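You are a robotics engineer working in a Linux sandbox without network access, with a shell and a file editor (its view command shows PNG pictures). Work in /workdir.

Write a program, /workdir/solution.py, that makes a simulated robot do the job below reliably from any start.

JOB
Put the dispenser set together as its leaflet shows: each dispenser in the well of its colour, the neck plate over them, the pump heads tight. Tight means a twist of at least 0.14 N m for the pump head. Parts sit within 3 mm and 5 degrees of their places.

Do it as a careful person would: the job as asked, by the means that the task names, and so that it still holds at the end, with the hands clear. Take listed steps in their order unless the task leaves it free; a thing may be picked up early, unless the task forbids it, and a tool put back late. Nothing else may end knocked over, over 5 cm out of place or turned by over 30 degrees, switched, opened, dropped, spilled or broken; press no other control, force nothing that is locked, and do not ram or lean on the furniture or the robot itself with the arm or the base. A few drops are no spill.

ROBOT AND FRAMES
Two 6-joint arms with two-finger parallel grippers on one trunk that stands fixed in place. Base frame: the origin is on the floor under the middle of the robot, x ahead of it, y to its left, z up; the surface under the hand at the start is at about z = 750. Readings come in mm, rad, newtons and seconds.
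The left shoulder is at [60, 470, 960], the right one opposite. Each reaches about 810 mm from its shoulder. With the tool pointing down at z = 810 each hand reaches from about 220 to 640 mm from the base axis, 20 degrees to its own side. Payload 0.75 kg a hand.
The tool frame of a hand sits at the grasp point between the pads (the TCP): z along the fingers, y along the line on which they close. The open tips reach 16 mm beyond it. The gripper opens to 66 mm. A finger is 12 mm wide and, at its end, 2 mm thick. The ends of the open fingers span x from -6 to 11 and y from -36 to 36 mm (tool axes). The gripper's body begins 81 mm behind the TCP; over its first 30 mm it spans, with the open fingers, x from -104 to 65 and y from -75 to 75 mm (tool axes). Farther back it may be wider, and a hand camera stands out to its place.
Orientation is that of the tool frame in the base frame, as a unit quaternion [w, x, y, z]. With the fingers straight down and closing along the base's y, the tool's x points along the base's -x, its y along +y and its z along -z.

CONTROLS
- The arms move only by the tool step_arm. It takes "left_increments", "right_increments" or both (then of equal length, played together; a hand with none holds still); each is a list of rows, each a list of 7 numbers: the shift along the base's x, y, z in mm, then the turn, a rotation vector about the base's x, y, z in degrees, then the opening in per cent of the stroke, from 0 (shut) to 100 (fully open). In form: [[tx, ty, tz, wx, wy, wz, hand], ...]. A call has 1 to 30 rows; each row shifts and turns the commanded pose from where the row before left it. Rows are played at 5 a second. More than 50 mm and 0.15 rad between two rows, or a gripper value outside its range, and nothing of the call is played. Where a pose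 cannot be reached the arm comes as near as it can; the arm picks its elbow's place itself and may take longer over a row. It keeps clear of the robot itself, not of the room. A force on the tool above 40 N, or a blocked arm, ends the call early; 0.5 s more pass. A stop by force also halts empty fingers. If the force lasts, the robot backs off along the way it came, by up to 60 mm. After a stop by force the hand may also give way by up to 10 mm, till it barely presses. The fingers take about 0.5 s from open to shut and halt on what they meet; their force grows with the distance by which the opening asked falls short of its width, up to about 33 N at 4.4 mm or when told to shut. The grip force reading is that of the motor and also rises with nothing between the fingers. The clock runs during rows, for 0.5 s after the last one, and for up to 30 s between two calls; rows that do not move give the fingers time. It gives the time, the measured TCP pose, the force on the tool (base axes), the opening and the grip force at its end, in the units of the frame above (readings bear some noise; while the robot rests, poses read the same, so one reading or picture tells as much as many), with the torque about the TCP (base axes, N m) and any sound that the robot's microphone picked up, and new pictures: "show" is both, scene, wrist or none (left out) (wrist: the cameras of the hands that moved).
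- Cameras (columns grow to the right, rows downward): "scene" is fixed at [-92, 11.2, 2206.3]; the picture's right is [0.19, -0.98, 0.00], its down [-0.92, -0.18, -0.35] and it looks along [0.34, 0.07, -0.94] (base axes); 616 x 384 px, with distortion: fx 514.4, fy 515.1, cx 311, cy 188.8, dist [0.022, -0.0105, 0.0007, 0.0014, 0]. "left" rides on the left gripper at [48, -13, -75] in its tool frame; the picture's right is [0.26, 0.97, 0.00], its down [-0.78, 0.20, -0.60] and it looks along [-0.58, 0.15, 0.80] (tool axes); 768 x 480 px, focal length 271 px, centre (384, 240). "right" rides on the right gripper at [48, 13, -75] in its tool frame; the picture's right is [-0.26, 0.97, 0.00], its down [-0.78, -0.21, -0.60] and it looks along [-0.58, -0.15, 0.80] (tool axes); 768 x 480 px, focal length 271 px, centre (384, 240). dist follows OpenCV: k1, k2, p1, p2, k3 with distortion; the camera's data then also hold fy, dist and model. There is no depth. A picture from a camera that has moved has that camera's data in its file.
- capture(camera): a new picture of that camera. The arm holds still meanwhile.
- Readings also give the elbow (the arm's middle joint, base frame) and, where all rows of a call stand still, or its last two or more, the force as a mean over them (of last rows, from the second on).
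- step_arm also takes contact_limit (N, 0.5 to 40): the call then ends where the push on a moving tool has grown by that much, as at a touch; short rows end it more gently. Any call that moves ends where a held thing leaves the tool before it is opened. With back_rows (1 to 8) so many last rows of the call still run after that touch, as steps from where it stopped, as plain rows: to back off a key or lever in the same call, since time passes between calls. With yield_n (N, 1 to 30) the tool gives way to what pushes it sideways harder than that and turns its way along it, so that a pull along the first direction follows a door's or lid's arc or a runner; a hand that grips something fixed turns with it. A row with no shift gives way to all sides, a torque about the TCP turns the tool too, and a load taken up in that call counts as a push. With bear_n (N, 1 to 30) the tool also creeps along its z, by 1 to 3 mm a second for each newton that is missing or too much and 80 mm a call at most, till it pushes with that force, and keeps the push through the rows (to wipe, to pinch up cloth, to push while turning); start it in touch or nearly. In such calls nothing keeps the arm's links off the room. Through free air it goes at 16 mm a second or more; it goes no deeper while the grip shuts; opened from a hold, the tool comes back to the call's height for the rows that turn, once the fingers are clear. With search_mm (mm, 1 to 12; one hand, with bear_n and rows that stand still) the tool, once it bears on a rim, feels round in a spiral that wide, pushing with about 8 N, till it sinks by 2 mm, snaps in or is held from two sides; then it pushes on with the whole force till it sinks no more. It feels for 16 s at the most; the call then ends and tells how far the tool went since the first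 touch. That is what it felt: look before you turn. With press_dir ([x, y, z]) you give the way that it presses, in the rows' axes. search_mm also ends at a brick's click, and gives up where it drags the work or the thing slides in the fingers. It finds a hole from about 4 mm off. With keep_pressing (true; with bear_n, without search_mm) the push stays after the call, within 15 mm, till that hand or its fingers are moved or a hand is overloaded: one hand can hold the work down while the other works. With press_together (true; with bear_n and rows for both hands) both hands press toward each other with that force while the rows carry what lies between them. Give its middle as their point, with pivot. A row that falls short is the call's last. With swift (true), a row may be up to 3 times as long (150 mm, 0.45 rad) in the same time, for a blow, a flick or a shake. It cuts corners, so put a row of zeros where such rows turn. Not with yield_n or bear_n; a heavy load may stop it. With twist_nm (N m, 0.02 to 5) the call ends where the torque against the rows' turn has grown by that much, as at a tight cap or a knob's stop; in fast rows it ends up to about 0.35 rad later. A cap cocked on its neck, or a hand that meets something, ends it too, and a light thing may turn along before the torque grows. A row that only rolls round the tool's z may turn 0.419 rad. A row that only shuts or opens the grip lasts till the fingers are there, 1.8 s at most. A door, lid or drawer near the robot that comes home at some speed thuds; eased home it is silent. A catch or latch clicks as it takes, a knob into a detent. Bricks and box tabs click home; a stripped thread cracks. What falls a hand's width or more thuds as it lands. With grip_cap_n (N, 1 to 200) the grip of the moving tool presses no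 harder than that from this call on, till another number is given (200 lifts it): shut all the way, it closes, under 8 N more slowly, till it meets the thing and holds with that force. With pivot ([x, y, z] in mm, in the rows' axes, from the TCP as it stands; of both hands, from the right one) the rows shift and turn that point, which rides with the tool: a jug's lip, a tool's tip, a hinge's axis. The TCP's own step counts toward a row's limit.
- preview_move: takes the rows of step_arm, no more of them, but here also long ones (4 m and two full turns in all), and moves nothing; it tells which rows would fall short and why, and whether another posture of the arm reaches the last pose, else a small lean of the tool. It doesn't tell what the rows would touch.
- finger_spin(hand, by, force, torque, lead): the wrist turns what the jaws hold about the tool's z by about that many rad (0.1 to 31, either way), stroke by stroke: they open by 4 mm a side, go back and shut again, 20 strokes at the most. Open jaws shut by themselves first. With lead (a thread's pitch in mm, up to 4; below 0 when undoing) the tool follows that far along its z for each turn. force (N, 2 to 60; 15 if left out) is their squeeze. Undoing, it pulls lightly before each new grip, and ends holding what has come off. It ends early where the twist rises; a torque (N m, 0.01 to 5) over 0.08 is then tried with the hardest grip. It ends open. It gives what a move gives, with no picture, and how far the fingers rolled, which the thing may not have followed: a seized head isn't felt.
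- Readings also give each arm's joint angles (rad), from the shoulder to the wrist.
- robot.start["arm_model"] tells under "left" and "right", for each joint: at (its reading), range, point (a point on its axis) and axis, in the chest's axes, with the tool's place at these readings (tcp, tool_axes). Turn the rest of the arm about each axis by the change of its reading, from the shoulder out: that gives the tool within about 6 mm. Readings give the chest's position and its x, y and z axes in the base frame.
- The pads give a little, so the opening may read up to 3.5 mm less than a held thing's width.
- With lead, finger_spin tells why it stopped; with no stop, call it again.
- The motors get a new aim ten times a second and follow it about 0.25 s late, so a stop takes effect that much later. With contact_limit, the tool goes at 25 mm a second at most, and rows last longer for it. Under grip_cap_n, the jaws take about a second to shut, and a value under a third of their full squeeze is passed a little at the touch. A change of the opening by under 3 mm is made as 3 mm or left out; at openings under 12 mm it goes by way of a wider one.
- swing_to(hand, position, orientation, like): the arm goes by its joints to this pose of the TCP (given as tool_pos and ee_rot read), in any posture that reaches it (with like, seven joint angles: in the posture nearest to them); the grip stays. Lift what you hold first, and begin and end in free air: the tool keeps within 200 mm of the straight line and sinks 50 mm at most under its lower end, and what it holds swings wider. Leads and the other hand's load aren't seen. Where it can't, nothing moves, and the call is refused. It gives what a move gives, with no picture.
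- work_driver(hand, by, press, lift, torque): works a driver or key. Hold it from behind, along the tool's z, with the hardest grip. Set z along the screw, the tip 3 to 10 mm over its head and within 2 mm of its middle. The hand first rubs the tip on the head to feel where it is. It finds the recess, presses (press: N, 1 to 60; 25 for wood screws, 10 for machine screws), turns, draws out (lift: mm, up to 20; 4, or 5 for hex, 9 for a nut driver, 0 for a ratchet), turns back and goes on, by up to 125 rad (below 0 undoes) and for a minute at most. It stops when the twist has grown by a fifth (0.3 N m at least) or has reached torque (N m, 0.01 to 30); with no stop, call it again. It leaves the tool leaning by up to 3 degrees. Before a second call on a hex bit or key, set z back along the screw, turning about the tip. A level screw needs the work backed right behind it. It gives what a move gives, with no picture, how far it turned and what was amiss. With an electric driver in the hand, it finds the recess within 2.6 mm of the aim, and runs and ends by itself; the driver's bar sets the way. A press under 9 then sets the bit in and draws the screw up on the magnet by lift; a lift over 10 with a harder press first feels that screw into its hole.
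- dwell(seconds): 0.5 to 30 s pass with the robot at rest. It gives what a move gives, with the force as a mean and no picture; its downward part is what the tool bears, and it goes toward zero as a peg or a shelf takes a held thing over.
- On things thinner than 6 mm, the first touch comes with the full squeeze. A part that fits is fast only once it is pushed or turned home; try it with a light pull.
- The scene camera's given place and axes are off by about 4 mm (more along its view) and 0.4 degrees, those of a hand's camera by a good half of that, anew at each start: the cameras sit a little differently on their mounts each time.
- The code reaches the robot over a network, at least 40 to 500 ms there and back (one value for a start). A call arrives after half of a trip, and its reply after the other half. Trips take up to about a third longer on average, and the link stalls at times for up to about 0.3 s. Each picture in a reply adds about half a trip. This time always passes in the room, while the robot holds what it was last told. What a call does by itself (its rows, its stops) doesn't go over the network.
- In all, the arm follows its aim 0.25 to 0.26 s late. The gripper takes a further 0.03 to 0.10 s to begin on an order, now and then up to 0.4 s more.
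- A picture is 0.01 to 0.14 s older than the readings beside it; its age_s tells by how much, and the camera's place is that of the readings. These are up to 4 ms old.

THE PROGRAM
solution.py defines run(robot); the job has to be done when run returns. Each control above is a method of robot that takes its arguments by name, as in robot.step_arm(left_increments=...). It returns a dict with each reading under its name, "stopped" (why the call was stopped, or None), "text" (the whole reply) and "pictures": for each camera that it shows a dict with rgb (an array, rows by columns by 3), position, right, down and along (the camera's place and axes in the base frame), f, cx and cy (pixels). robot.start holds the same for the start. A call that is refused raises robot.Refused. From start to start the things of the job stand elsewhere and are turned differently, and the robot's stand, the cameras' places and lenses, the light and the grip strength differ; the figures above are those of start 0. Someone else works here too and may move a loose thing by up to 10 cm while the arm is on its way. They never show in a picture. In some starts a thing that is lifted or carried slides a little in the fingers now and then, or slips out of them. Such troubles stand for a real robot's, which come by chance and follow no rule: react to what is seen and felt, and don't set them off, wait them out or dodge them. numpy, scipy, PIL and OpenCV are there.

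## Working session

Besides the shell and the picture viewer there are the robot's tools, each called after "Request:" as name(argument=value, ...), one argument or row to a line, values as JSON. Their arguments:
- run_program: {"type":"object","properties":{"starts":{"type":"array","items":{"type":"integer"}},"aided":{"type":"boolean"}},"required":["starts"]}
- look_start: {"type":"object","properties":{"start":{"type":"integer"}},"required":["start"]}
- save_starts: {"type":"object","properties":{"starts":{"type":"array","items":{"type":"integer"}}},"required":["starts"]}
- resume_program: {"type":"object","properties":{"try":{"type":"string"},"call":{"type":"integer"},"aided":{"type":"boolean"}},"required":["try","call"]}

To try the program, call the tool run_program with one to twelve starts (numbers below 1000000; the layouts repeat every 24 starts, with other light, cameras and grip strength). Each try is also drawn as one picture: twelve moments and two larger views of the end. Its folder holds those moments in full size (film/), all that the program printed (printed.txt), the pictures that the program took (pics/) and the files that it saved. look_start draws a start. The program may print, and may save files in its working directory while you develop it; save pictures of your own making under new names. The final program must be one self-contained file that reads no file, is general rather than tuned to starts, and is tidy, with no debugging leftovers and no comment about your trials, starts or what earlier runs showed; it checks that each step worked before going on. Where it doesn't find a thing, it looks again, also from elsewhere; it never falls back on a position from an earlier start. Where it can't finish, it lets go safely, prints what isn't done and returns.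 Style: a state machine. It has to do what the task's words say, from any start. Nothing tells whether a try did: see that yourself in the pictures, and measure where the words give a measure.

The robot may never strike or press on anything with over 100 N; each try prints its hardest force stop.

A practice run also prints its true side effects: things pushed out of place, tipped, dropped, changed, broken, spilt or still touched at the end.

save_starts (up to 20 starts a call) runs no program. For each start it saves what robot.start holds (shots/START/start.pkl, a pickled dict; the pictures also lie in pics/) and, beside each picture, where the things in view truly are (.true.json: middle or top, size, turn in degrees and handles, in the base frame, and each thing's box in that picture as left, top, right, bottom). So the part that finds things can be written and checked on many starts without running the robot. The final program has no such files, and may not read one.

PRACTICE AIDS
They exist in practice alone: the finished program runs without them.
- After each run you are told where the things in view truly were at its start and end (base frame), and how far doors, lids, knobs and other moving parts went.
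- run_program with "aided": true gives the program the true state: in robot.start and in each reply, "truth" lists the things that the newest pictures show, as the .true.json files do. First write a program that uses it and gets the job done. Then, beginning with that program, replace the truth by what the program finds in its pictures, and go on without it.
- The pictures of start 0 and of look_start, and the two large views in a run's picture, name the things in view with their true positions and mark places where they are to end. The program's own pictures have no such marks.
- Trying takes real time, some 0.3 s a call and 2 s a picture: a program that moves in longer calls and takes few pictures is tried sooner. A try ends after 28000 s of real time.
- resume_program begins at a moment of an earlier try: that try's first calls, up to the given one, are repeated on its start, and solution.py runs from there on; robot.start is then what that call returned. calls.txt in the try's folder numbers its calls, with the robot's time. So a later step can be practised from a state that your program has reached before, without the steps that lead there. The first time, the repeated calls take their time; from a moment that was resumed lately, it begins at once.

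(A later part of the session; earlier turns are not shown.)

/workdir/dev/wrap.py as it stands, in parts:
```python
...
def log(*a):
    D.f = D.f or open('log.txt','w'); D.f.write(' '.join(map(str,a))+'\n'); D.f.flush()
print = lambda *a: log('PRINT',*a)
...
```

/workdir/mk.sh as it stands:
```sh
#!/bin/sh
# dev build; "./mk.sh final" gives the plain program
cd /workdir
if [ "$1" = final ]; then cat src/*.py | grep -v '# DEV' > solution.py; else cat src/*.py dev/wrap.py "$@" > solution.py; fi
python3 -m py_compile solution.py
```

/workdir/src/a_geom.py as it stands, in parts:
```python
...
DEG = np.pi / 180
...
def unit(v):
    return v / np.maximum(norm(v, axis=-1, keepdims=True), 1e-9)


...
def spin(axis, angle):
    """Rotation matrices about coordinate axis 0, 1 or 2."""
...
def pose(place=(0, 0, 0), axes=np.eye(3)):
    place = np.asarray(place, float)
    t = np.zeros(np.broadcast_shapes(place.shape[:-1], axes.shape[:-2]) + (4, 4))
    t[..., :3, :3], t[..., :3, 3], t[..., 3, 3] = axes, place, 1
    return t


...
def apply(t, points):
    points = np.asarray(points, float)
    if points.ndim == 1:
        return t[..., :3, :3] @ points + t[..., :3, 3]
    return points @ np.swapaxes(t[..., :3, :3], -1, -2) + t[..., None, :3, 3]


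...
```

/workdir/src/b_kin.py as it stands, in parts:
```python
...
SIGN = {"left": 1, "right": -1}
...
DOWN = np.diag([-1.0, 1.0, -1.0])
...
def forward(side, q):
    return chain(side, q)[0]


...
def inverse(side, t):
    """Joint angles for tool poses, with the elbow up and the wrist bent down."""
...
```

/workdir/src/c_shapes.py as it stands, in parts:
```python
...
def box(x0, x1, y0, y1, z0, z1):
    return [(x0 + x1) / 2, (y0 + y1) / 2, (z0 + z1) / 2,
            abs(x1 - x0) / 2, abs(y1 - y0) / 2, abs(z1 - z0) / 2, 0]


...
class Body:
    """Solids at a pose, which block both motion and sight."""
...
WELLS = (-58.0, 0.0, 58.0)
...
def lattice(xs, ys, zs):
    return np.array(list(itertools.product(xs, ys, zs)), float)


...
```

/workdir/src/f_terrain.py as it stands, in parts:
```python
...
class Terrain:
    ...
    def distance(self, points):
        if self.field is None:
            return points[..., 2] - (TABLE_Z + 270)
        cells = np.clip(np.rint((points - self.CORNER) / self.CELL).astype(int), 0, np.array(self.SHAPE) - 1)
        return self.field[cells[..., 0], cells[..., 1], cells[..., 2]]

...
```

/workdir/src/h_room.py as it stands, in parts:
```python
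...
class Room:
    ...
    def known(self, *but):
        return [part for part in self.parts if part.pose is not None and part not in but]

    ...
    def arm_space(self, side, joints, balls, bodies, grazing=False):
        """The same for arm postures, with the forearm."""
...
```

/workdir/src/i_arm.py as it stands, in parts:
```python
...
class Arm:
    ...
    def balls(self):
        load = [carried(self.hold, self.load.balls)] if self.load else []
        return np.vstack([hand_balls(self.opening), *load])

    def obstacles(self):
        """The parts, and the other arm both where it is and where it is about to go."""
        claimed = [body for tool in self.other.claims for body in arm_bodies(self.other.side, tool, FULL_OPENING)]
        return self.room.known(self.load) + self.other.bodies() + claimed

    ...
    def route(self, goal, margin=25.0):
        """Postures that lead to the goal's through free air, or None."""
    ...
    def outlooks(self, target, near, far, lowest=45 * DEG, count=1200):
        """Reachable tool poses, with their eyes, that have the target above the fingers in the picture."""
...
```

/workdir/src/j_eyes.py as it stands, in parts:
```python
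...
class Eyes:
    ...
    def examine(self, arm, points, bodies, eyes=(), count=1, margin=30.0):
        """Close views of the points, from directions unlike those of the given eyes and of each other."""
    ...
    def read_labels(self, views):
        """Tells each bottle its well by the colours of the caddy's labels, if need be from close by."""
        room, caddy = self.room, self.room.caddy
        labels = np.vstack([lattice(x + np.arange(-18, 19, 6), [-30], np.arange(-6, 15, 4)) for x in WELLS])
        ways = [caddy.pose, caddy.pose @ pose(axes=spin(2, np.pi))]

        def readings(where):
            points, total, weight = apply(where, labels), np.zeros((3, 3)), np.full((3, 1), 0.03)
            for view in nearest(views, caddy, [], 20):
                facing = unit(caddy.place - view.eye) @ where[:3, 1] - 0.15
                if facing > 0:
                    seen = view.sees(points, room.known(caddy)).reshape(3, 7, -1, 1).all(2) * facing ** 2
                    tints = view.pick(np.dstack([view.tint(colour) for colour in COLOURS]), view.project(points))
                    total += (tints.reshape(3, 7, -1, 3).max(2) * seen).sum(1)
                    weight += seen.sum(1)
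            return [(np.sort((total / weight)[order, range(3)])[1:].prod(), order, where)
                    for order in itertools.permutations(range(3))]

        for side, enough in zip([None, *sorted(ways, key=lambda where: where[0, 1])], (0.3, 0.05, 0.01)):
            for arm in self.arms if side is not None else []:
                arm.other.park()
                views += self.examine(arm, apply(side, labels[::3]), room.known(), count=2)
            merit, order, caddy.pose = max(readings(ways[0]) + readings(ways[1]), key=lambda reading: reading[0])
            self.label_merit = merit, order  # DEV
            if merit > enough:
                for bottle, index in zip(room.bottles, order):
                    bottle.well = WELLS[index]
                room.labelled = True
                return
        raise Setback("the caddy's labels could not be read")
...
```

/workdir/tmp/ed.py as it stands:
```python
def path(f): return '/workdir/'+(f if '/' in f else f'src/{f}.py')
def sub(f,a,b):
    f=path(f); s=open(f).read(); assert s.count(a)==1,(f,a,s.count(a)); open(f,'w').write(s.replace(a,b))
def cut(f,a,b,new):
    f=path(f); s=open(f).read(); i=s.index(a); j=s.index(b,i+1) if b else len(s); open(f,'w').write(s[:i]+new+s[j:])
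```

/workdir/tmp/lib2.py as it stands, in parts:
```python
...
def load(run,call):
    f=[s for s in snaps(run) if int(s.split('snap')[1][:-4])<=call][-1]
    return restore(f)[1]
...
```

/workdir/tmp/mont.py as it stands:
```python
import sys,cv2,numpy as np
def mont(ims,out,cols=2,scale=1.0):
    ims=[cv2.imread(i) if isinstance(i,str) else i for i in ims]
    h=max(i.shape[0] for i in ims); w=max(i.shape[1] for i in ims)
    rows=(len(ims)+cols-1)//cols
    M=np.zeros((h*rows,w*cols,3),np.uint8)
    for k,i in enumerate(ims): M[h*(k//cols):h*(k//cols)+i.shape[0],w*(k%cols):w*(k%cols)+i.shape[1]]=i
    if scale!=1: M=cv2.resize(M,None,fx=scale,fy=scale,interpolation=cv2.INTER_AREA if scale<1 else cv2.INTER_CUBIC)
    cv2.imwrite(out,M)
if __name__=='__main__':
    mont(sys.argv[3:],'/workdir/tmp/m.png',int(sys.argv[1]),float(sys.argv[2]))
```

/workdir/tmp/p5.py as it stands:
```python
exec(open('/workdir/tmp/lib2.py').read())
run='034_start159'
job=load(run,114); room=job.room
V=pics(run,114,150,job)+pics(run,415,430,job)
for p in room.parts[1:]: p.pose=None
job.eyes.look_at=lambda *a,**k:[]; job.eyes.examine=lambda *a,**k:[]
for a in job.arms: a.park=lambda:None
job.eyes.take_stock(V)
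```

Request:
run_program(
  starts=[168,170,172,174,175,179,180,181,182,183,185,189],
  aided=false,
)

```text
start 168: the program ran to its end; ended at 1917 s after 1211 calls; force stops 0; side effects: none; picture: runs/036_start168/film.png
truly, at the start (base frame, mm): dispenser caddy middle [483.0, -56.0, 779.0], turned -90.0 degrees; shampoo dispenser middle [536.0, 84.0, 814.0], turned -171.0 degrees; shower gel dispenser middle [398.0, 153.0, 814.0], turned 25.0 degrees; body lotion dispenser middle [514.0, 177.0, 814.0], turned -18.0 degrees; neck plate middle [396.0, 3.0, 762.0], turned -74.0 degrees; pump head middle [398.0, -330.0, 760.0], turned -110.0 degrees; pump head middle [363.0, -84.0, 770.0], turned 159.0 degrees; pump head middle [524.0, -306.0, 769.0], turned 160.0 degrees; work board middle [438.0, -56.0, 785.0], turned -90.0 degrees; blue towel middle [437.0, -462.0, 771.0], its own corners [[443.0, -417.0, 753.0], [511.0, -529.0, 753.0], [442.0, -580.0, 758.0], [334.0, -377.0, 754.0]], 29% lying open
truly, at the end (base frame, mm): dispenser caddy middle [396.0, -100.0, 779.0], turned -89.0 degrees; shampoo dispenser middle [396.0, -42.0, 822.0], turned 89.0 degrees; shower gel dispenser middle [396.0, -99.0, 822.0], turned -89.0 degrees; body lotion dispenser middle [397.0, -158.0, 822.0], turned -1.0 degrees; neck plate middle [396.0, -99.0, 858.0], turned -90.0 degrees; pump head middle [399.0, -45.0, 857.0], turned 46.0 degrees; pump head middle [398.0, -95.0, 857.0], turned 154.0 degrees; pump head middle [396.0, -153.0, 857.0], turned -174.0 degrees; blue towel middle [437.0, -461.0, 771.0], its own corners [[443.0, -417.0, 753.0], [511.0, -529.0, 753.0], [442.0, -580.0, 758.0], [332.0, -376.0, 754.0]], 29% lying open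; yellow t-shirt middle [423.0, 524.0, 784.0], its own corners (two of the hem, then the upper outer ends) [[327.0, 492.0, 753.0], [419.0, 489.0, 751.0], [492.0, 452.0, 754.0], [389.0, 619.0, 751.0]], the middle of its top edge [518.0, 564.0, 761.0], 23% lying open; dispenser set leaflet middle [642.0, 449.0, 883.0], turned -89.0 degrees
RELEASE: the pump head is not where it was
The dispenser set is put together.

start 170: the program ran to its end; ended at 2177 s after 1299 calls; force stops 0; side effects: none; picture: runs/036_start170/film.png
truly, at the start (base frame, mm): dispenser caddy middle [395.0, 105.0, 779.0], turned -103.0 degrees; shampoo dispenser middle [404.0, 243.0, 814.0], turned 35.0 degrees; shower gel dispenser middle [269.0, 244.0, 814.0], turned -91.0 degrees; body lotion dispenser middle [280.0, 357.0, 772.0], turned -20.0 degrees; neck plate middle [264.0, 85.0, 762.0], turned 75.0 degrees; pump head middle [276.0, -127.0, 771.0], turned -92.0 degrees; pump head middle [427.0, -52.0, 770.0], turned -3.0 degrees; pump head middle [347.0, -71.0, 770.0], turned -36.0 degrees; work board middle [347.0, 47.0, 785.0], turned -91.0 degrees; white box middle [612.0, -100.0, 825.0], turned -93.0 degrees; blue towel middle [337.0, -362.0, 771.0], its own corners [[343.0, -317.0, 753.0], [411.0, -429.0, 753.0], [342.0, -480.0, 758.0], [234.0, -277.0, 754.0]], 29% lying open; dispenser set leaflet middle [526.0, 559.0, 883.0], turned -90.0 degrees
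truly, at the end (base frame, mm): dispenser caddy middle [395.0, 105.0, 779.0], turned -103.0 degrees; shampoo dispenser middle [408.0, 161.0, 822.0], turned -105.0 degrees; shower gel dispenser middle [395.0, 104.0, 822.0], turned 167.0 degrees; body lotion dispenser middle [382.0, 48.0, 822.0], turned -105.0 degrees; neck plate middle [394.0, 104.0, 858.0], turned -103.0 degrees; pump head middle [412.0, 158.0, 857.0], turned 51.0 degrees; pump head middle [398.0, 108.0, 857.0], turned 147.0 degrees; pump head middle [385.0, 52.0, 857.0], turned 140.0 degrees; blue towel middle [337.0, -362.0, 771.0], its own corners [[343.0, -317.0, 753.0], [411.0, -429.0, 753.0], [342.0, -480.0, 758.0], [234.0, -277.0, 754.0]], 29% lying open; yellow t-shirt middle [323.0, 624.0, 784.0], its own corners (two of the hem, then the upper outer ends) [[227.0, 592.0, 753.0], [319.0, 589.0, 751.0], [392.0, 552.0, 754.0], [289.0, 719.0, 751.0]], the middle of its top edge [418.0, 664.0, 761.0], 23% lying open; dispenser set leaflet middle [526.0, 559.0, 883.0], turned -90.0 degrees
CARRY: the left arm was stopped: stopped in row 16 (left hand): the held thing left the tool; the commanded pose is now the measured one
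LIFT: the left arm was stopped: stopped in row 2 (left hand): the held thing left the tool; the commanded pose is now the measured one
PICK: the hand did not get to the neck plate
PICK: the hand did not get to the pump head
The dispenser set is put together.

start 172: the program ran to its end; ended at 2202 s after 1259 calls; force stops 0; side effects: none; picture: runs/036_start172/film.png
truly, at the start (base frame, mm): dispenser caddy middle [374.0, 52.0, 779.0], turned -90.0 degrees; shampoo dispenser middle [302.0, 363.0, 772.0], turned -116.0 degrees; shower gel dispenser middle [399.0, 210.0, 814.0], turned 0.0 degrees; body lotion dispenser middle [365.0, 290.0, 814.0], turned 45.0 degrees; neck plate middle [237.0, 0.0, 762.0], turned 98.0 degrees; pump head middle [270.0, -61.0, 781.0], turned -121.0 degrees; pump head middle [319.0, -182.0, 775.0], turned 30.0 degrees; pump head middle [338.0, -76.0, 770.0], turned 91.0 degrees; work board middle [329.0, 53.0, 785.0], turned -90.0 degrees; blue towel middle [337.0, -362.0, 771.0], its own corners [[343.0, -317.0, 753.0], [411.0, -429.0, 753.0], [342.0, -480.0, 758.0], [234.0, -277.0, 754.0]], 29% lying open; dispenser set leaflet middle [535.0, 535.0, 883.0], turned -90.0 degrees; white box middle [612.0, -100.0, 825.0], turned -93.0 degrees; thick USB cable middle [720.0, 116.0, 759.0]
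truly, at the end (base frame, mm): dispenser caddy middle [375.0, 52.0, 779.0], turned -91.0 degrees; shampoo dispenser middle [375.0, 110.0, 822.0], turned -2.0 degrees; shower gel dispenser middle [375.0, 52.0, 822.0], turned 179.0 degrees; body lotion dispenser middle [374.0, -6.0, 822.0], turned 88.0 degrees; neck plate middle [376.0, 52.0, 858.0], turned -91.0 degrees; pump head middle [375.0, 56.0, 857.0], turned -176.0 degrees; pump head middle [376.0, 115.0, 857.0], turned 177.0 degrees; pump head middle [376.0, -1.0, 857.0], turned 162.0 degrees; blue towel middle [337.0, -362.0, 771.0], its own corners [[343.0, -317.0, 753.0], [411.0, -429.0, 753.0], [342.0, -480.0, 758.0], [234.0, -277.0, 754.0]], 29% lying open; yellow t-shirt middle [323.0, 624.0, 784.0], its own corners (two of the hem, then the upper outer ends) [[227.0, 592.0, 753.0], [319.0, 589.0, 751.0], [392.0, 552.0, 754.0], [289.0, 719.0, 751.0]], the middle of its top edge [418.0, 664.0, 761.0], 23% lying open; dispenser set leaflet middle [535.0, 535.0, 883.0], turned -90.0 degrees
CARRY: no free way for the arm
The dispenser set is put together.

start 174: the program ran to its end; ended at 1885 s after 1174 calls; force stops 0; side effects: none; picture: runs/036_start174/film.png
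truly, at the start (base frame, mm): dispenser caddy middle [447.0, 50.0, 779.0], turned -90.0 degrees; shampoo dispenser middle [587.0, 147.0, 772.0], turned -43.0 degrees; shower gel dispenser middle [329.0, 205.0, 814.0], turned 71.0 degrees; body lotion dispenser middle [500.0, 277.0, 814.0], turned 84.0 degrees; neck plate middle [350.0, 39.0, 762.0], turned -90.0 degrees; pump head middle [273.0, -129.0, 770.0], turned 141.0 degrees; pump head middle [365.0, 88.0, 770.0], turned 89.0 degrees; pump head middle [439.0, -91.0, 770.0], turned 65.0 degrees; work board middle [402.0, 50.0, 785.0], turned -90.0 degrees; white box middle [662.0, -100.0, 825.0], turned -93.0 degrees; blue towel middle [387.0, -362.0, 771.0], its own corners [[393.0, -317.0, 753.0], [461.0, -429.0, 753.0], [392.0, -480.0, 758.0], [284.0, -277.0, 754.0]], 29% lying open; dispenser set leaflet middle [584.0, 539.0, 883.0], turned -88.0 degrees
truly, at the end (base frame, mm): dispenser caddy middle [397.0, 77.0, 779.0], turned -91.0 degrees; shampoo dispenser middle [398.0, 135.0, 822.0], turned 178.0 degrees; shower gel dispenser middle [397.0, 77.0, 822.0], turned 179.0 degrees; body lotion dispenser middle [396.0, 19.0, 822.0], turned -2.0 degrees; neck plate middle [398.0, 77.0, 858.0], turned -91.0 degrees; pump head middle [398.0, 81.0, 857.0], turned 167.0 degrees; pump head middle [400.0, 21.0, 857.0], turned 122.0 degrees; pump head middle [398.0, 140.0, 857.0], turned 175.0 degrees; blue towel middle [387.0, -362.0, 771.0], its own corners [[393.0, -317.0, 753.0], [461.0, -429.0, 753.0], [392.0, -480.0, 758.0], [284.0, -277.0, 754.0]], 29% lying open; yellow t-shirt middle [373.0, 624.0, 784.0], its own corners (two of the hem, then the upper outer ends) [[277.0, 592.0, 753.0], [369.0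, 589.0, 751.0], [442.0, 552.0, 754.0], [339.0, 719.0, 751.0]], the middle of its top edge [468.0, 664.0, 761.0], 23% lying open; dispenser set leaflet middle [584.0, 539.0, 883.0], turned -88.0 degrees
The dispenser set is put together.

start 175: the program ran to its end; ended at 1619 s after 1043 calls; force stops 0; side effects: none; picture: runs/036_start175/film.png
truly, at the start (base frame, mm): dispenser caddy middle [522.0, 115.0, 779.0], turned -74.0 degrees; shampoo dispenser middle [333.0, 142.0, 814.0], turned -136.0 degrees; shower gel dispenser middle [391.0, 368.0, 772.0], turned -54.0 degrees; body lotion dispenser middle [428.0, 176.0, 814.0], turned -82.0 degrees; neck plate middle [419.0, 48.0, 762.0], turned 89.0 degrees; pump head middle [473.0, -53.0, 770.0], turned 177.0 degrees; pump head middle [330.0, -155.0, 767.0], turned -90.0 degrees; pump head middle [457.0, -225.0, 761.0], turned -113.0 degrees; work board middle [452.0, 50.0, 785.0], turned -90.0 degrees; blue towel middle [437.0, -362.0, 771.0], its own corners [[443.0, -317.0, 753.0], [511.0, -429.0, 753.0], [442.0, -480.0, 758.0], [334.0, -277.0, 754.0]], 29% lying open; white box middle [712.0, -100.0, 825.0], turned -93.0 degrees
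truly, at the end (base frame, mm): dispenser caddy middle [444.0, 147.0, 779.0], turned -75.0 degrees; shampoo dispenser middle [429.0, 203.0, 822.0], turned 105.0 degrees; shower gel dispenser middle [444.0, 147.0, 822.0], turned -76.0 degrees; body lotion dispenser middle [459.0, 91.0, 822.0], turned -75.0 degrees; neck plate middle [444.0, 147.0, 858.0], turned 105.0 degrees; pump head middle [443.0, 151.0, 857.0], turned -167.0 degrees; pump head middle [459.0, 96.0, 857.0], turned -180.0 degrees; pump head middle [434.0, 202.0, 857.0], turned 83.0 degrees; blue towel middle [437.0, -362.0, 771.0], its own corners [[443.0, -317.0, 753.0], [511.0, -429.0, 753.0], [442.0, -480.0, 758.0], [334.0, -277.0, 754.0]], 29% lying open; yellow t-shirt middle [423.0, 624.0, 784.0], its own corners (two of the hem, then the upper outer ends) [[327.0, 592.0, 753.0], [419.0, 589.0, 751.0], [492.0, 552.0, 754.0], [389.0, 719.0, 751.0]], the middle of its top edge [518.0, 664.0, 761.0], 23% lying open
The dispenser set is put together.

start 179: the program ran to its end; ended at 2020 s after 1299 calls; force stops 0; side effects: none; picture: runs/036_start179/film.png
truly, at the start (base frame, mm): dispenser caddy middle [397.0, 0.0, 779.0], turned -90.0 degrees; shampoo dispenser middle [537.0, 54.0, 772.0], turned -6.0 degrees; shower gel dispenser middle [456.0, 214.0, 814.0], turned 43.0 degrees; body lotion dispenser middle [341.0, 215.0, 814.0], turned 28.0 degrees; neck plate middle [249.0, -7.0, 762.0], turned 89.0 degrees; pump head middle [286.0, -272.0, 763.0], turned -109.0 degrees; pump head middle [290.0, 60.0, 770.0], turned 86.0 degrees; pump head middle [341.0, -144.0, 770.0], turned 118.0 degrees; work board middle [352.0, 0.0, 785.0], turned -90.0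 degrees; dispenser set leaflet middle [525.0, 511.0, 883.0], turned -90.0 degrees; white box middle [612.0, -150.0, 825.0], turned -93.0 degrees; yellow t-shirt middle [323.0, 574.0, 784.0], its own corners (two of the hem, then the upper outer ends) [[227.0, 542.0, 753.0], [319.0, 539.0, 751.0], [392.0, 502.0, 754.0], [289.0, 669.0, 751.0]], the middle of its top edge [418.0, 614.0, 761.0], 23% lying open; blue towel middle [337.0, -412.0, 771.0], its own corners [[343.0, -367.0, 753.0], [411.0, -479.0, 753.0], [342.0, -530.0, 758.0], [234.0, -327.0, 754.0]], 29% lying open
truly, at the end (base frame, mm): dispenser caddy middle [382.0, 28.0, 779.0], turned -91.0 degrees; shampoo dispenser middle [383.0, 86.0, 822.0], turned 178.0 degrees; shower gel dispenser middle [382.0, 28.0, 822.0], turned -91.0 degrees; body lotion dispenser middle [381.0, -31.0, 822.0], turned -90.0 degrees; neck plate middle [382.0, 27.0, 858.0], turned 89.0 degrees; pump head middle [382.0, -26.0, 857.0], turned 166.0 degrees; pump head middle [383.0, 33.0, 857.0], turned 174.0 degrees; pump head middle [384.0, 90.0, 857.0], turned 161.0 degrees; blue towel middle [337.0, -412.0, 771.0], its own corners [[343.0, -367.0, 753.0], [411.0, -479.0, 753.0], [342.0, -530.0, 758.0], [234.0, -327.0, 754.0]], 29% lying open; yellow t-shirt middle [323.0, 574.0, 784.0], its own corners (two of the hem, then the upper outer ends) [[227.0, 542.0, 753.0], [319.0, 539.0, 751.0], [392.0, 502.0, 754.0], [289.0, 669.0, 751.0]], the middle of its top edge [418.0, 614.0, 761.0], 23% lying open; dispenser set leaflet middle [525.0, 511.0, 883.0], turned -90.0 degrees
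PICK: the neck plate has been moved
The dispenser set is put together.

start 180: the program ran to its end; ended at 2167 s after 1211 calls; force stops 0; side effects: none; picture: runs/036_start180/film.png
truly, at the start (base frame, mm): dispenser caddy middle [447.0, 0.0, 779.0], turned -90.0 degrees; shampoo dispenser middle [377.0, 190.0, 814.0], turned -119.0 degrees; shower gel dispenser middle [286.0, 132.0, 814.0], turned 36.0 degrees; body lotion dispenser middle [510.0, 134.0, 814.0], turned 20.0 degrees; neck plate middle [339.0, -51.0, 762.0], turned -65.0 degrees; pump head middle [282.0, -234.0, 776.0], turned 172.0 degrees; pump head middle [372.0, -75.0, 777.0], turned 50.0 degrees; pump head middle [423.0, -168.0, 775.0], turned -159.0 degrees; work board middle [402.0, 0.0, 785.0], turned -90.0 degrees; blue towel middle [387.0, -412.0, 771.0], its own corners [[393.0, -367.0, 753.0], [461.0, -479.0, 753.0], [392.0, -530.0, 758.0], [284.0, -327.0, 754.0]], 29% lying open; white box middle [662.0, -150.0, 825.0], turned -93.0 degrees
truly, at the end (base frame, mm): dispenser caddy middle [399.0, 40.0, 779.0], turned -138.0 degrees; shampoo dispenser middle [442.0, 79.0, 822.0], turned -139.0 degrees; shower gel dispenser middle [399.0, 40.0, 822.0], turned -138.0 degrees; body lotion dispenser middle [355.0, 1.0, 822.0], turned -139.0 degrees; neck plate middle [399.0, 41.0, 858.0], turned 42.0 degrees; pump head middle [446.0, 78.0, 857.0], turned 76.0 degrees; pump head middle [403.0, 43.0, 857.0], turned 125.0 degrees; pump head middle [358.0, 5.0, 857.0], turned 139.0 degrees; blue towel middle [387.0, -412.0, 771.0], its own corners [[393.0, -367.0, 753.0], [461.0, -479.0, 753.0], [392.0, -530.0, 758.0], [284.0, -327.0, 754.0]], 29%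 lying open; yellow t-shirt middle [373.0, 574.0, 784.0], its own corners (two of the hem, then the upper outer ends) [[277.0, 542.0, 753.0], [369.0, 539.0, 751.0], [442.0, 502.0, 754.0], [339.0, 669.0, 751.0]], the middle of its top edge [468.0, 614.0, 761.0], 23% lying open; dispenser set leaflet middle [585.0, 485.0, 883.0], turned -90.0 degrees
PICK: the pump head is not where it was
The dispenser set is put together.

start 181: the program ran to its end; ended at 1725 s after 1058 calls; force stops 0; side effects: none; picture: runs/036_start181/film.png
truly, at the start (base frame, mm): dispenser caddy middle [397.0, -50.0, 779.0], turned -90.0 degrees; shampoo dispenser middle [242.0, 25.0, 814.0], turned 1.0 degrees; shower gel dispenser middle [316.0, 158.0, 814.0], turned -149.0 degrees; body lotion dispenser middle [422.0, 85.0, 814.0], turned -30.0 degrees; neck plate middle [284.0, -127.0, 762.0], turned -85.0 degrees; pump head middle [302.0, -224.0, 778.0], turned -101.0 degrees; pump head middle [327.0, -98.0, 775.0], turned -31.0 degrees; pump head middle [352.0, -155.0, 770.0], turned -14.0 degrees; work board middle [352.0, -50.0, 785.0], turned -90.0 degrees; blue towel middle [337.0, -462.0, 771.0], its own corners [[343.0, -417.0, 753.0], [411.0, -529.0, 753.0], [342.0, -580.0, 758.0], [234.0, -377.0, 754.0]], 29% lying open; white box middle [612.0, -200.0, 825.0], turned -93.0 degrees; dispenser set leaflet middle [536.0, 452.0, 883.0], turned -90.0 degrees
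truly, at the end (base frame, mm): dispenser caddy middle [380.0, -36.0, 779.0], turned -77.0 degrees; shampoo dispenser middle [367.0, 21.0, 822.0], turned -78.0 degrees; shower gel dispenser middle [381.0, -36.0, 822.0], turned 13.0 degrees; body lotion dispenser middle [393.0, -92.0, 822.0], turned -78.0 degrees; neck plate middle [381.0, -35.0, 858.0], turned -77.0 degrees; pump head middle [392.0, -88.0, 857.0], turned -164.0 degrees; pump head middle [369.0, 26.0, 857.0], turned 165.0 degrees; pump head middle [382.0, -32.0, 857.0], turned 161.0 degrees; blue towel middle [337.0, -462.0, 771.0], its own corners [[343.0, -417.0, 753.0], [411.0, -529.0, 753.0], [342.0, -580.0, 758.0], [234.0, -377.0, 754.0]], 29% lying open; yellow t-shirt middle [323.0, 524.0, 784.0], its own corners (two of the hem, then the upper outer ends) [[227.0, 492.0, 753.0], [319.0, 489.0, 751.0], [392.0, 452.0, 754.0], [289.0, 619.0, 751.0]], the middle of its top edge [418.0, 564.0, 761.0], 23% lying open; dispenser set leaflet middle [536.0, 452.0, 883.0], turned -90.0 degrees; work board middle [352.0, -50.0, 785.0], turned -90.0 degrees
The dispenser set is put together.

start 182: the program ran to its end; ended at 1798 s after 1117 calls; force stops 0; side effects: none; picture: runs/036_start182/film.png
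truly, at the start (base frame, mm): dispenser caddy middle [397.0, -50.0, 779.0], turned -90.0 degrees; shampoo dispenser middle [342.0, 117.0, 814.0], turned 18.0 degrees; shower gel dispenser middle [257.0, 120.0, 814.0], turned -50.0 degrees; body lotion dispenser middle [354.0, 191.0, 814.0], turned 0.0 degrees; neck plate middle [298.0, -189.0, 762.0], turned -2.0 degrees; pump head middle [230.0, -115.0, 770.0], turned 125.0 degrees; pump head middle [246.0, -231.0, 784.0], turned -150.0 degrees; pump head middle [370.0, -328.0, 762.0], turned -113.0 degrees; work board middle [352.0, -50.0, 785.0], turned -90.0 degrees; blue towel middle [337.0, -462.0, 771.0], its own corners [[343.0, -417.0, 753.0], [411.0, -529.0, 753.0], [342.0, -580.0, 758.0], [234.0, -377.0, 754.0]], 29% lying open; white box middle [612.0, -200.0, 825.0], turned -93.0 degrees
truly, at the end (base frame, mm): dispenser caddy middle [397.0, -49.0, 779.0], turned -90.0 degrees; shampoo dispenser middle [398.0, 9.0, 822.0], turned 88.0 degrees; shower gel dispenser middle [397.0, -50.0, 822.0], turned -180.0 degrees; body lotion dispenser middle [397.0, -107.0, 822.0], turned -1.0 degrees; neck plate middle [397.0, -49.0, 858.0], turned 89.0 degrees; pump head middle [398.0, 13.0, 857.0], turned 177.0 degrees; pump head middle [399.0, -45.0, 857.0], turned 165.0 degrees; pump head middle [400.0, -103.0, 857.0], turned 141.0 degrees; blue towel middle [337.0, -462.0, 771.0], its own corners [[343.0, -417.0, 753.0], [411.0, -529.0, 753.0], [342.0, -580.0, 758.0], [234.0, -377.0, 754.0]], 29% lying open; yellow t-shirt middle [323.0, 524.0, 784.0], its own corners (two of the hem, then the upper outer ends) [[227.0, 492.0, 753.0], [319.0, 489.0, 751.0], [392.0, 452.0, 754.0], [289.0, 619.0, 751.0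]], the middle of its top edge [418.0, 564.0, 761.0], 23% lying open; dispenser set leaflet middle [533.0, 451.0, 883.0], turned -91.0 degrees; work board middle [352.0, -50.0, 785.0], turned -90.0 degrees
PICK: the neck plate is not where it was
The dispenser set is put together.

start 183: the program ran to its end; ended at 2517 s after 1323 calls; force stops 0; side effects: none; picture: runs/036_start183/film.png
truly, at the start (base frame, mm): dispenser caddy middle [424.0, 36.0, 779.0], turned 86.0 degrees; shampoo dispenser middle [242.0, 178.0, 814.0], turned 151.0 degrees; shower gel dispenser middle [293.0, 271.0, 814.0], turned -12.0 degrees; body lotion dispenser middle [477.0, 303.0, 812.0], turned -45.0 degrees; neck plate middle [272.0, 23.0, 762.0], turned 99.0 degrees; pump head middle [299.0, -87.0, 770.0], turned -106.0 degrees; pump head middle [284.0, 97.0, 779.0], turned -2.0 degrees; pump head middle [294.0, 21.0, 777.0], turned 16.0 degrees; work board middle [335.0, 82.0, 785.0], turned -91.0 degrees; white box middle [612.0, -50.0, 825.0], turned -93.0 degrees; dispenser set leaflet middle [531.0, 584.0, 883.0], turned -88.0 degrees; blue towel middle [337.0, -312.0, 771.0], its own corners [[343.0, -267.0, 753.0], [411.0, -379.0, 753.0], [342.0, -430.0, 758.0], [234.0, -227.0, 754.0]], 29% lying open; thick USB cable middle [720.0, 166.0, 759.0]
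truly, at the end (base frame, mm): dispenser caddy middle [372.0, 67.0, 779.0], turned 80.0 degrees; shampoo dispenser middle [362.0, 10.0, 822.0], turned -11.0 degrees; shower gel dispenser middle [373.0, 67.0, 822.0], turned -10.0 degrees; body lotion dispenser middle [383.0, 124.0, 822.0], turned 168.0 degrees; neck plate middle [372.0, 67.0, 858.0], turned -100.0 degrees; pump head middle [387.0, 124.0, 857.0], turned 92.0 degrees; pump head middle [361.0, 14.0, 857.0], turned -172.0 degrees; pump head middle [374.0, 71.0, 857.0], turned 159.0 degrees; blue towel middle [337.0, -312.0, 771.0], its own corners [[343.0, -267.0, 753.0], [411.0, -379.0, 753.0], [342.0, -430.0, 758.0], [234.0, -227.0, 754.0]], 29% lying open; dispenser set leaflet middle [531.0, 584.0, 883.0], turned -88.0 degrees; yellow t-shirt middle [323.0, 674.0, 784.0], its own corners (two of the hem, then the upper outer ends) [[227.0, 642.0, 753.0], [319.0, 639.0, 751.0], [392.0, 602.0, 754.0], [289.0, 769.0, 751.0]], the middle of its top edge [418.0, 714.0, 761.0], 23% lying open
SURVEY: the caddy's labels could not be read
LOOK_AGAIN: the caddy's labels could not be read
The dispenser set is put together.

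start 185: the program ran to its end; ended at 1729 s after 1147 calls; force stops 0; side effects: none; picture: runs/036_start185/film.png
truly, at the start (base frame, mm): dispenser caddy middle [455.0, 57.0, 779.0], turned -100.0 degrees; shampoo dispenser middle [559.0, 141.0, 814.0], turned -20.0 degrees; shower gel dispenser middle [401.0, 218.0, 814.0], turned -139.0 degrees; body lotion dispenser middle [595.0, 264.0, 814.0], turned 132.0 degrees; neck plate middle [463.0, -90.0, 762.0], turned 10.0 degrees; pump head middle [358.0, 108.0, 765.0], turned 155.0 degrees; pump head middle [364.0, -167.0, 766.0], turned 178.0 degrees; pump head middle [604.0, -83.0, 770.0], turned -4.0 degrees; work board middle [502.0, 50.0, 785.0], turned -90.0 degrees; blue towel middle [487.0, -362.0, 771.0], its own corners [[493.0, -317.0, 753.0], [561.0, -429.0, 753.0], [492.0, -480.0, 758.0], [384.0, -277.0, 754.0]], 29% lying open
truly, at the end (base frame, mm): dispenser caddy middle [427.0, 104.0, 779.0], turned -92.0 degrees; shampoo dispenser middle [429.0, 162.0, 822.0], turned -94.0 degrees; shower gel dispenser middle [426.0, 105.0, 822.0], turned 88.0 degrees; body lotion dispenser middle [424.0, 46.0, 822.0], turned 86.0 degrees; neck plate middle [426.0, 105.0, 858.0], turned 87.0 degrees; pump head middle [432.0, 159.0, 857.0], turned 39.0 degrees; pump head middle [421.0, 105.0, 857.0], turned -90.0 degrees; pump head middle [420.0, 46.0, 857.0], turned -89.0 degrees; blue towel middle [487.0, -362.0, 771.0], its own corners [[493.0, -317.0, 753.0], [561.0, -429.0, 753.0], [492.0, -480.0, 758.0], [384.0, -277.0, 754.0]], 29% lying open; yellow t-shirt middle [473.0, 624.0, 784.0], its own corners (two of the hem, then the upper outer ends) [[377.0, 592.0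, 753.0], [469.0, 589.0, 751.0], [542.0, 552.0, 754.0], [439.0, 719.0, 751.0]], the middle of its top edge [568.0, 664.0, 761.0], 23% lying open
The dispenser set is put together.

start 189: the program ran to its end; ended at 1750 s after 1163 calls; force stops 0; side effects: none; picture: runs/036_start189/film.png
truly, at the start (base frame, mm): dispenser caddy middle [486.0, -7.0, 779.0], turned 119.0 degrees; shampoo dispenser middle [445.0, 269.0, 772.0], turned 144.0 degrees; shower gel dispenser middle [374.0, 90.0, 814.0], turned 18.0 degrees; body lotion dispenser middle [549.0, 140.0, 814.0], turned -145.0 degrees; neck plate middle [345.0, -81.0, 762.0], turned -109.0 degrees; pump head middle [337.0, -327.0, 772.0], turned -120.0 degrees; pump head middle [420.0, -176.0, 770.0], turned -65.0 degrees; pump head middle [525.0, -191.0, 770.0], turned 63.0 degrees; work board middle [452.0, -50.0, 785.0], turned -90.0 degrees; blue towel middle [437.0, -462.0, 771.0], its own corners [[443.0, -417.0, 753.0], [511.0, -529.0, 753.0], [442.0, -580.0, 758.0], [331.0, -377.0, 753.0]], 28% lying open
truly, at the end (base frame, mm): dispenser caddy middle [387.0, 18.0, 779.0], turned 98.0 degrees; shampoo dispenser middle [395.0, -39.0, 822.0], turned 6.0 degrees; shower gel dispenser middle [387.0, 17.0, 822.0], turned 8.0 degrees; body lotion dispenser middle [379.0, 76.0, 822.0], turned 96.0 degrees; neck plate middle [388.0, 18.0, 858.0], turned -82.0 degrees; pump head middle [383.0, 16.0, 857.0], turned -66.0 degrees; pump head middle [391.0, -37.0, 857.0], turned -117.0 degrees; pump head middle [379.0, 80.0, 857.0], turned -177.0 degrees; yellow t-shirt middle [423.0, 524.0, 784.0], its own corners (two of the hem, then the upper outer ends) [[327.0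, 492.0, 753.0], [419.0, 489.0, 751.0], [492.0, 452.0, 754.0], [389.0, 619.0, 751.0]], the middle of its top edge [518.0, 564.0, 761.0], 23% lying open; blue towel middle [437.0, -461.0, 771.0], its own corners [[443.0, -417.0, 753.0], [511.0, -529.0, 753.0], [442.0, -580.0, 758.0], [329.0, -371.0, 754.0]], 29% lying open; dispenser set leaflet middle [635.0, 435.0, 883.0], turned -90.0 degrees
The dispenser set is put together.
```

View /workdir/runs/036_start170/film.png

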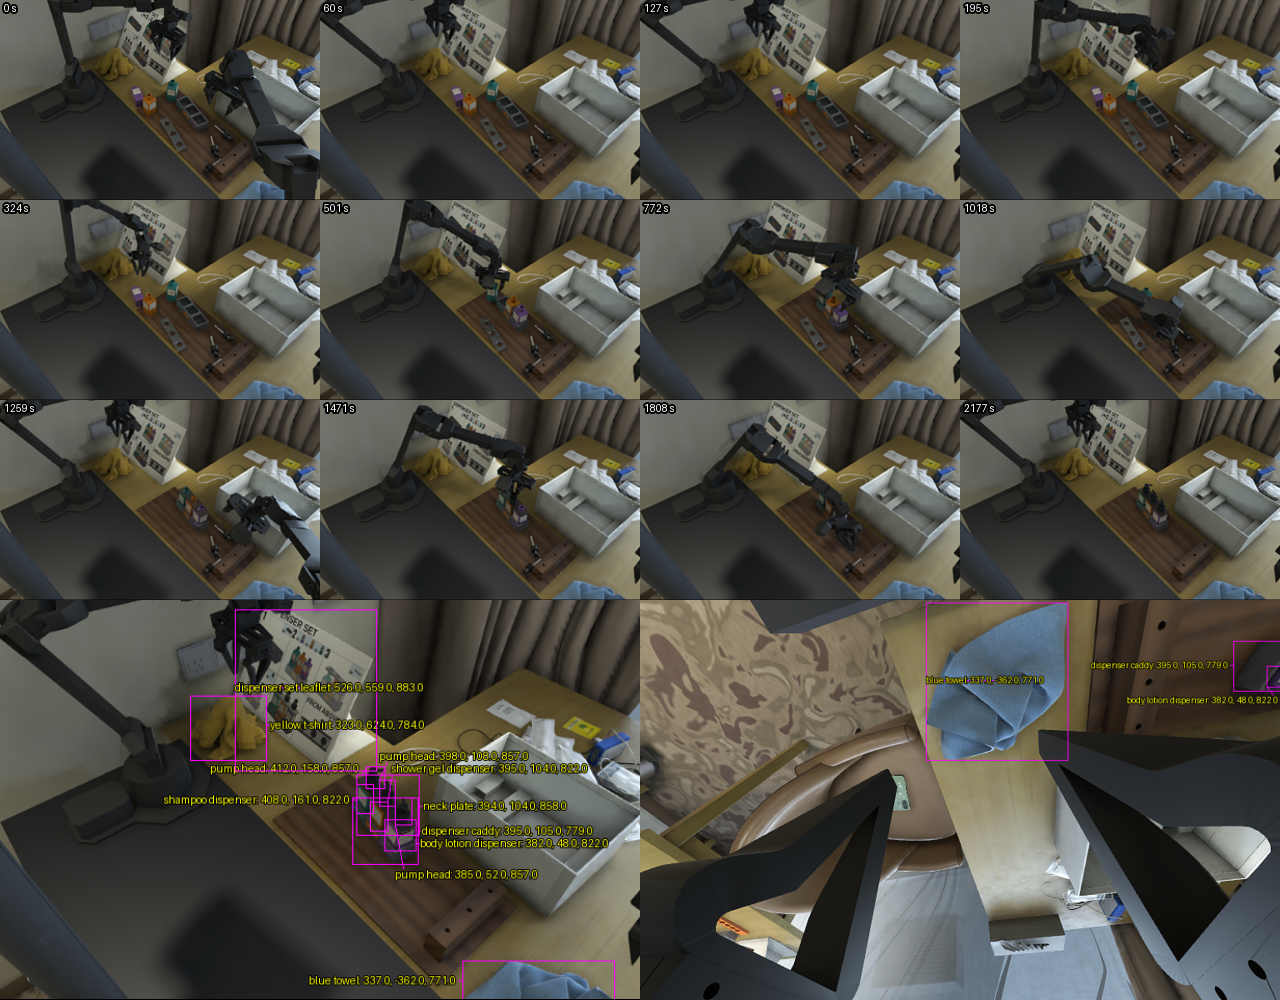

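```bash
cd /workdir; ls runs/036_start170 runs/036_start170/film; ls runs/036_start170/pics | wc -l; grep -v "step_arm$\|capture$" runs/036_start170/calls.txt | head; ls runs/036_start170/pics | sort -n | tail -4; cat runs/036_start170/pics/$(ls runs/036_start170/pics | sort -n | grep json | tail -1)
```

```text
runs/036_start170:
calls.txt
film
film.png
pics
printed.txt
solution.py

runs/036_start170/film:
00_0s.png
01_60s.png
02_127s.png
03_195s.png
04_324s.png
05_501s.png
06_772s.png
07_1018s.png
08_1259s.png
09_1471s.png
10_1808s.png
11_2177s.png
500
1358_right.json
1358_right.png
1362_right.json
1362_right.png
{"position": [514.0, -58.5, 968.6], "right": [-0.8144, -0.5366, -0.2211], "down": [-0.2353, -0.043, 0.971], "along": [-0.5305, 0.8428, -0.0913], "f": 270.7, "cx": 384.0, "cy": 240.0, "age_s": 0.027}
```

```bash
cd /workdir && cat > tmp/ends.py <<'EOF'
import glob,sys,cv2,numpy as np
sys.path.insert(0,'/workdir/tmp')
from mont import mont
ims=[]
for d in sorted(glob.glob(f'/workdir/runs/{sys.argv[1]}*')):
    F=sorted(glob.glob(d+'/pics/*.png'),key=lambda f:int(f.split('/')[-1].split('_')[0]))
    im=cv2.imread(F[-int(sys.argv[2])])[0:270,180:590]; im=(255*(im/255.)**.75).astype('u1')
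    cv2.putText(im,d[-3:],(4,18),0,.6,(0,0,255),2); ims.append(im)
mont(ims,'/workdir/tmp/m.jpg',4,.95)
EOF
python3 tmp/ends.py 036 2
```

```text
(no output)
```

View /workdir/tmp/m.jpg

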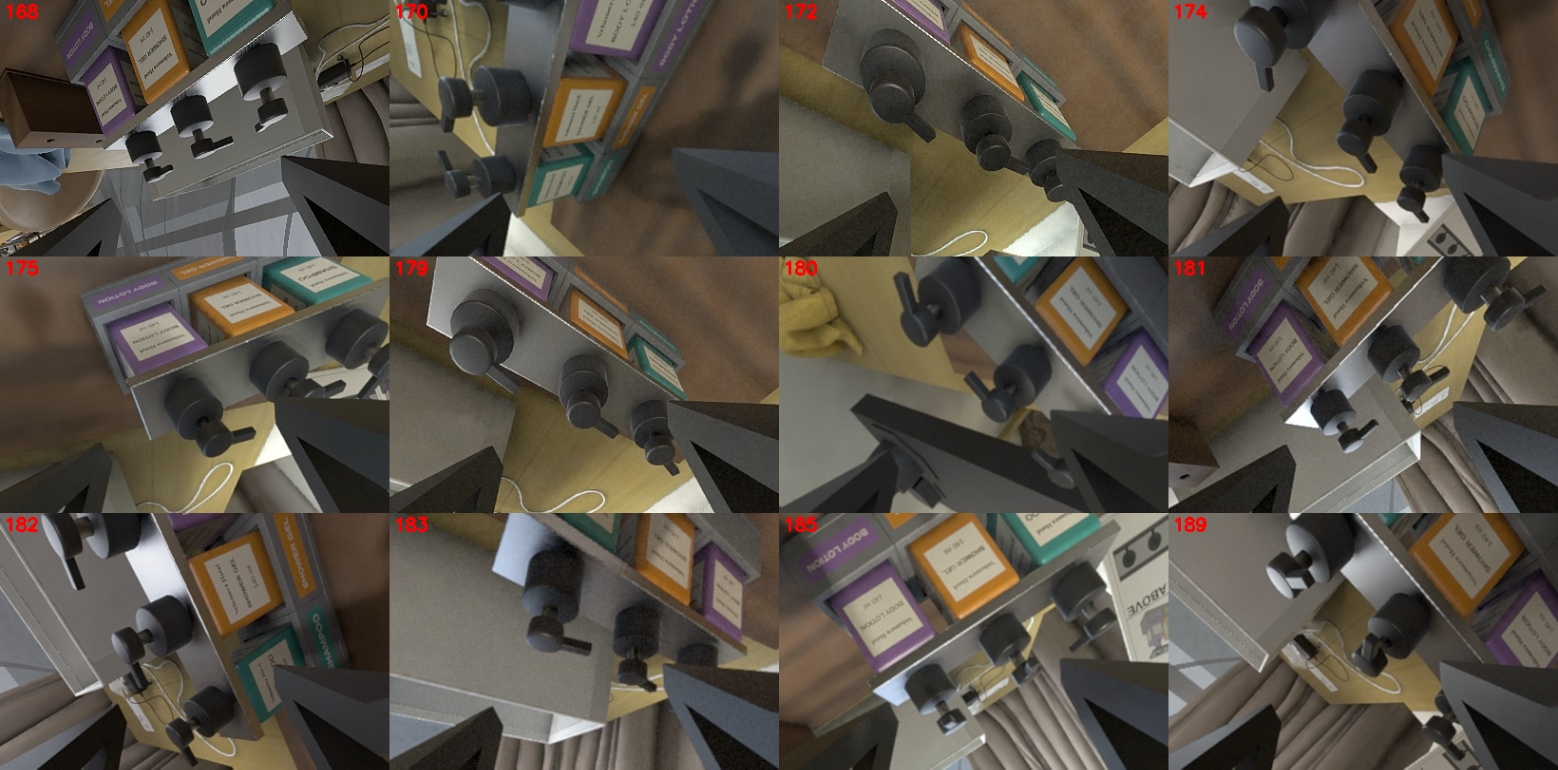

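```bash
cd /workdir && cat > tmp/p6.py <<'EOF'
exec(open('/workdir/tmp/lib2.py').read())
np.set_printoptions(precision=2)
for run,c in (('034_start159',430),('030_start87',260),('034_start153',135),('033_start141',135)):
    c=[int(l.split()[3]) for l in open(f'/workdir/runs/{run}/log.txt') if l.startswith('== choose')][0]
    job=load(run,c); room=job.room; caddy=room.caddy; side=caddy.pose
    for a in job.arms:
        a.read=pose([270, 400 * SIGN[a.side], 1080], DOWN)
        def follow(route,a=a): a.eye=(forward(a.side,route[-1])@a.mount)[:3,3]
        a.follow=follow; a.look=lambda a=a:types.SimpleNamespace(eye=a.eye)
    for y,eave in ((-30,0),(-30.5,0),(-30.5,5),(-30.5,8)):
        labels = np.vstack([lattice(x + np.arange(-18, 19, 6), [y], np.arange(-6, 15, 4)) for x in WELLS])
        B=[Body([box(-200,200,-29-eave,-29,20,21)],side)] if eave else []
        out=[]
        for k in range(3):
            V=[v for arm in job.arms for v in job.eyes.examine(arm,apply(side,labels[::5 if eave else 3]),room.known()+B,count=2)]
            out.append(np.array([unit(caddy.place-v.eye)@side[:3,1] for v in V]))
        print(run,y,eave,*out)
    for arm in job.arms:
        t=apply(side,labels).mean(0)
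        for lowest in (20,):
            tools,spots=arm.outlooks(t,150,380,lowest=lowest*DEG,count=30000)
            ok=room.arm_space(arm.side,inverse(arm.side,tools),arm.balls(),arm.obstacles())>30
            sight = t + np.multiply.outer(np.linspace(0.2, 1, 16), spots - t); ok2=ok&(room.terrain.distance(sight).min(0)>=1)
            f=unit(caddy.place-spots)@side[:3,1]
            print(arm.side,len(f),np.sort(f[ok2])[::-1][[0,3,10,30]],np.sort(f)[::-1][[0,3,10,30]])
EOF
python3 tmp/p6.py
```

```text
034_start159 -30 0 [0.26 0.24 0.26 0.11] [0.34 0.25 0.15 0.15] [0.21 0.24 0.23 0.13]
034_start159 -30.5 0 [0.23 0.33 0.19 0.28] [0.22 0.18 0.22 0.27] [0.21 0.13 0.15 0.09]
034_start159 -30.5 5 [ 0.33 -0.38  0.25  0.4 ] [ 0.34 -0.28  0.42 -0.54] [ 0.36 -0.39  0.35  0.35]
034_start159 -30.5 8 [-0.61  0.37 -0.64  0.19] [ 0.36 -0.52 -0.59  0.37] [ 0.35 -0.42 -0.63  0.41]
left 8853 [0.4  0.39 0.35 0.33] [0.69 0.66 0.64 0.6 ]
right 7101 [0.43 0.39 0.35 0.31] [0.71 0.69 0.67 0.63]
030_start87 -30 0 [ 0.18  0.2   0.23 -0.82] [ 0.24 -0.49  0.18 -0.66] [ 0.19  0.3   0.27 -0.74]
030_start87 -30.5 0 [0.22 0.19 0.28 0.18] [0.22 0.15 0.24 0.25] [0.15 0.3  0.21 0.1 ]
030_start87 -30.5 5 [ 0.36  0.36  0.32 -0.54] [ 0.32  0.36  0.32 -0.54] [ 0.34  0.36  0.3  -0.65]
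030_start87 -30.5 8 [-0.37  0.43 -0.37 -0.77] [ 0.32 -0.53 -0.46  0.36] [ 0.34 -0.53 -0.61  0.16]
left 8839 [0.41 0.38 0.35 0.33] [0.7  0.67 0.63 0.59]
right 7237 [0.37 0.36 0.35 0.31] [0.72 0.69 0.66 0.63]
034_start153 -30 0 [0.22 0.3  0.27 0.33] [0.32 0.23 0.36 0.2 ] [0.23 0.23 0.35 0.13]
034_start153 -30.5 0 [0.2  0.26 0.28 0.16] [0.25 0.29 0.28 0.15] [0.23 0.25 0.17 0.29]
034_start153 -30.5 5 [0.55 0.45 0.48 0.58] [0.58 0.36 0.52 0.32] [0.58 0.41 0.37 0.48]
034_start153 -30.5 8 [0.44 0.53 0.56 0.51] [ 0.54 -0.27  0.53  0.48] [ 0.5   0.52  0.45 -0.65]
left 9927 [0.58 0.56 0.53 0.48] [0.7  0.65 0.63 0.58]
right 6329 [0.61 0.56 0.53 0.48] [0.75 0.72 0.71 0.68]
033_start141 -30 0 [ 0.27  0.23 -0.69  0.04] [ 0.2   0.53 -0.27 -0.65] [ 0.33  0.52 -0.58  0.17]
033_start141 -30.5 0 [ 0.32  0.47  0.09 -0.61] [ 0.23  0.42 -0.19 -0.76] [0.28 0.32 0.09 0.09]
033_start141 -30.5 5 [ 0.64  0.5  -0.28 -0.75] [ 0.5   0.53 -0.07 -0.14] [ 0.43  0.48 -0.28 -0.56]
033_start141 -30.5 8 [ 0.66  0.51 -0.6   0.07] [ 0.61  0.49 -0.36 -0.89] [ 0.58  0.52 -0.38 -0.5 ]
left 6925 [0.65 0.63 0.61 0.58] [0.83 0.82 0.8  0.78]
right 6312 [0.17 0.13 0.11 0.06] [0.25 0.22 0.18 0.14]
```

```bash
cd /workdir && cat > tmp/e12.py <<'EOF'
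import sys; sys.path.insert(0,'/workdir/tmp')
from ed import *
sub('j_eyes','''"""Tells each bottle its well by the colours of the caddy's labels, if need be from close by."""''','''"""Tells each bottle its well by the colours of the caddy's labels, if need be from close by.

        A make-believe eave over the labels keeps the close views from merely grazing them.
        """''')
sub('j_eyes',"[-30], np.arange(-6, 15, 4))","[-30.2], np.arange(-6, 15, 4))")
sub('j_eyes','''        ways = [caddy.pose, caddy.pose @ pose(axes=spin(2, np.pi))]
''','''        ways = [caddy.pose, caddy.pose @ pose(axes=spin(2, np.pi))]
        eave = Body([box(-200, 200, -33.5, 33.5, 20, 21)], caddy.pose)
''')
sub('j_eyes',"apply(side, labels[::3]), room.known(), count=2)","apply(side, labels[::5]), [eave, *room.known()], count=2)")
EOF
python3 tmp/e12.py && ./mk.sh && python3 tmp/p5.py | head -1 && cp -r src bak/src12
```

```text
  stock doubt 0.32 off [0. 0. 0.] (np.float64(0.32719569485703814), (0, 1, 2))Traceback (most recent call last):
  File "/workdir/tmp/p5.py", line 8, in <module>
    job.eyes.take_stock(V)
    ~~~~~~~~~~~~~~~~~~~^^^
  File "/workdir/dev/wrap.py", line 34, in g
    if after: after(self,r,c,*a,**k)
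              ~~~~~^^^^^^^^^^^^^^^^^
  File "/workdir/dev/wrap.py", line 82, in stock
    for p in s.room.known(): log('   ',p.name,p.place,terr(p))
                             ~~~^^^^^^^^^^^^^^^^^^^^^^^^^^^^^^
  File "/workdir/dev/wrap.py", line 8, in log
    D.f = D.f or open('log.txt','w'); D.f.write(' '.join(map(str,a))+'\n'); D.f.flush()
                                                                            ~~~~~~~~~^^
BrokenPipeError: [Errno 32] Broken pipe
Exception ignored on flushing sys.stdout:
BrokenPipeError: [Errno 32] Broken pipe
```

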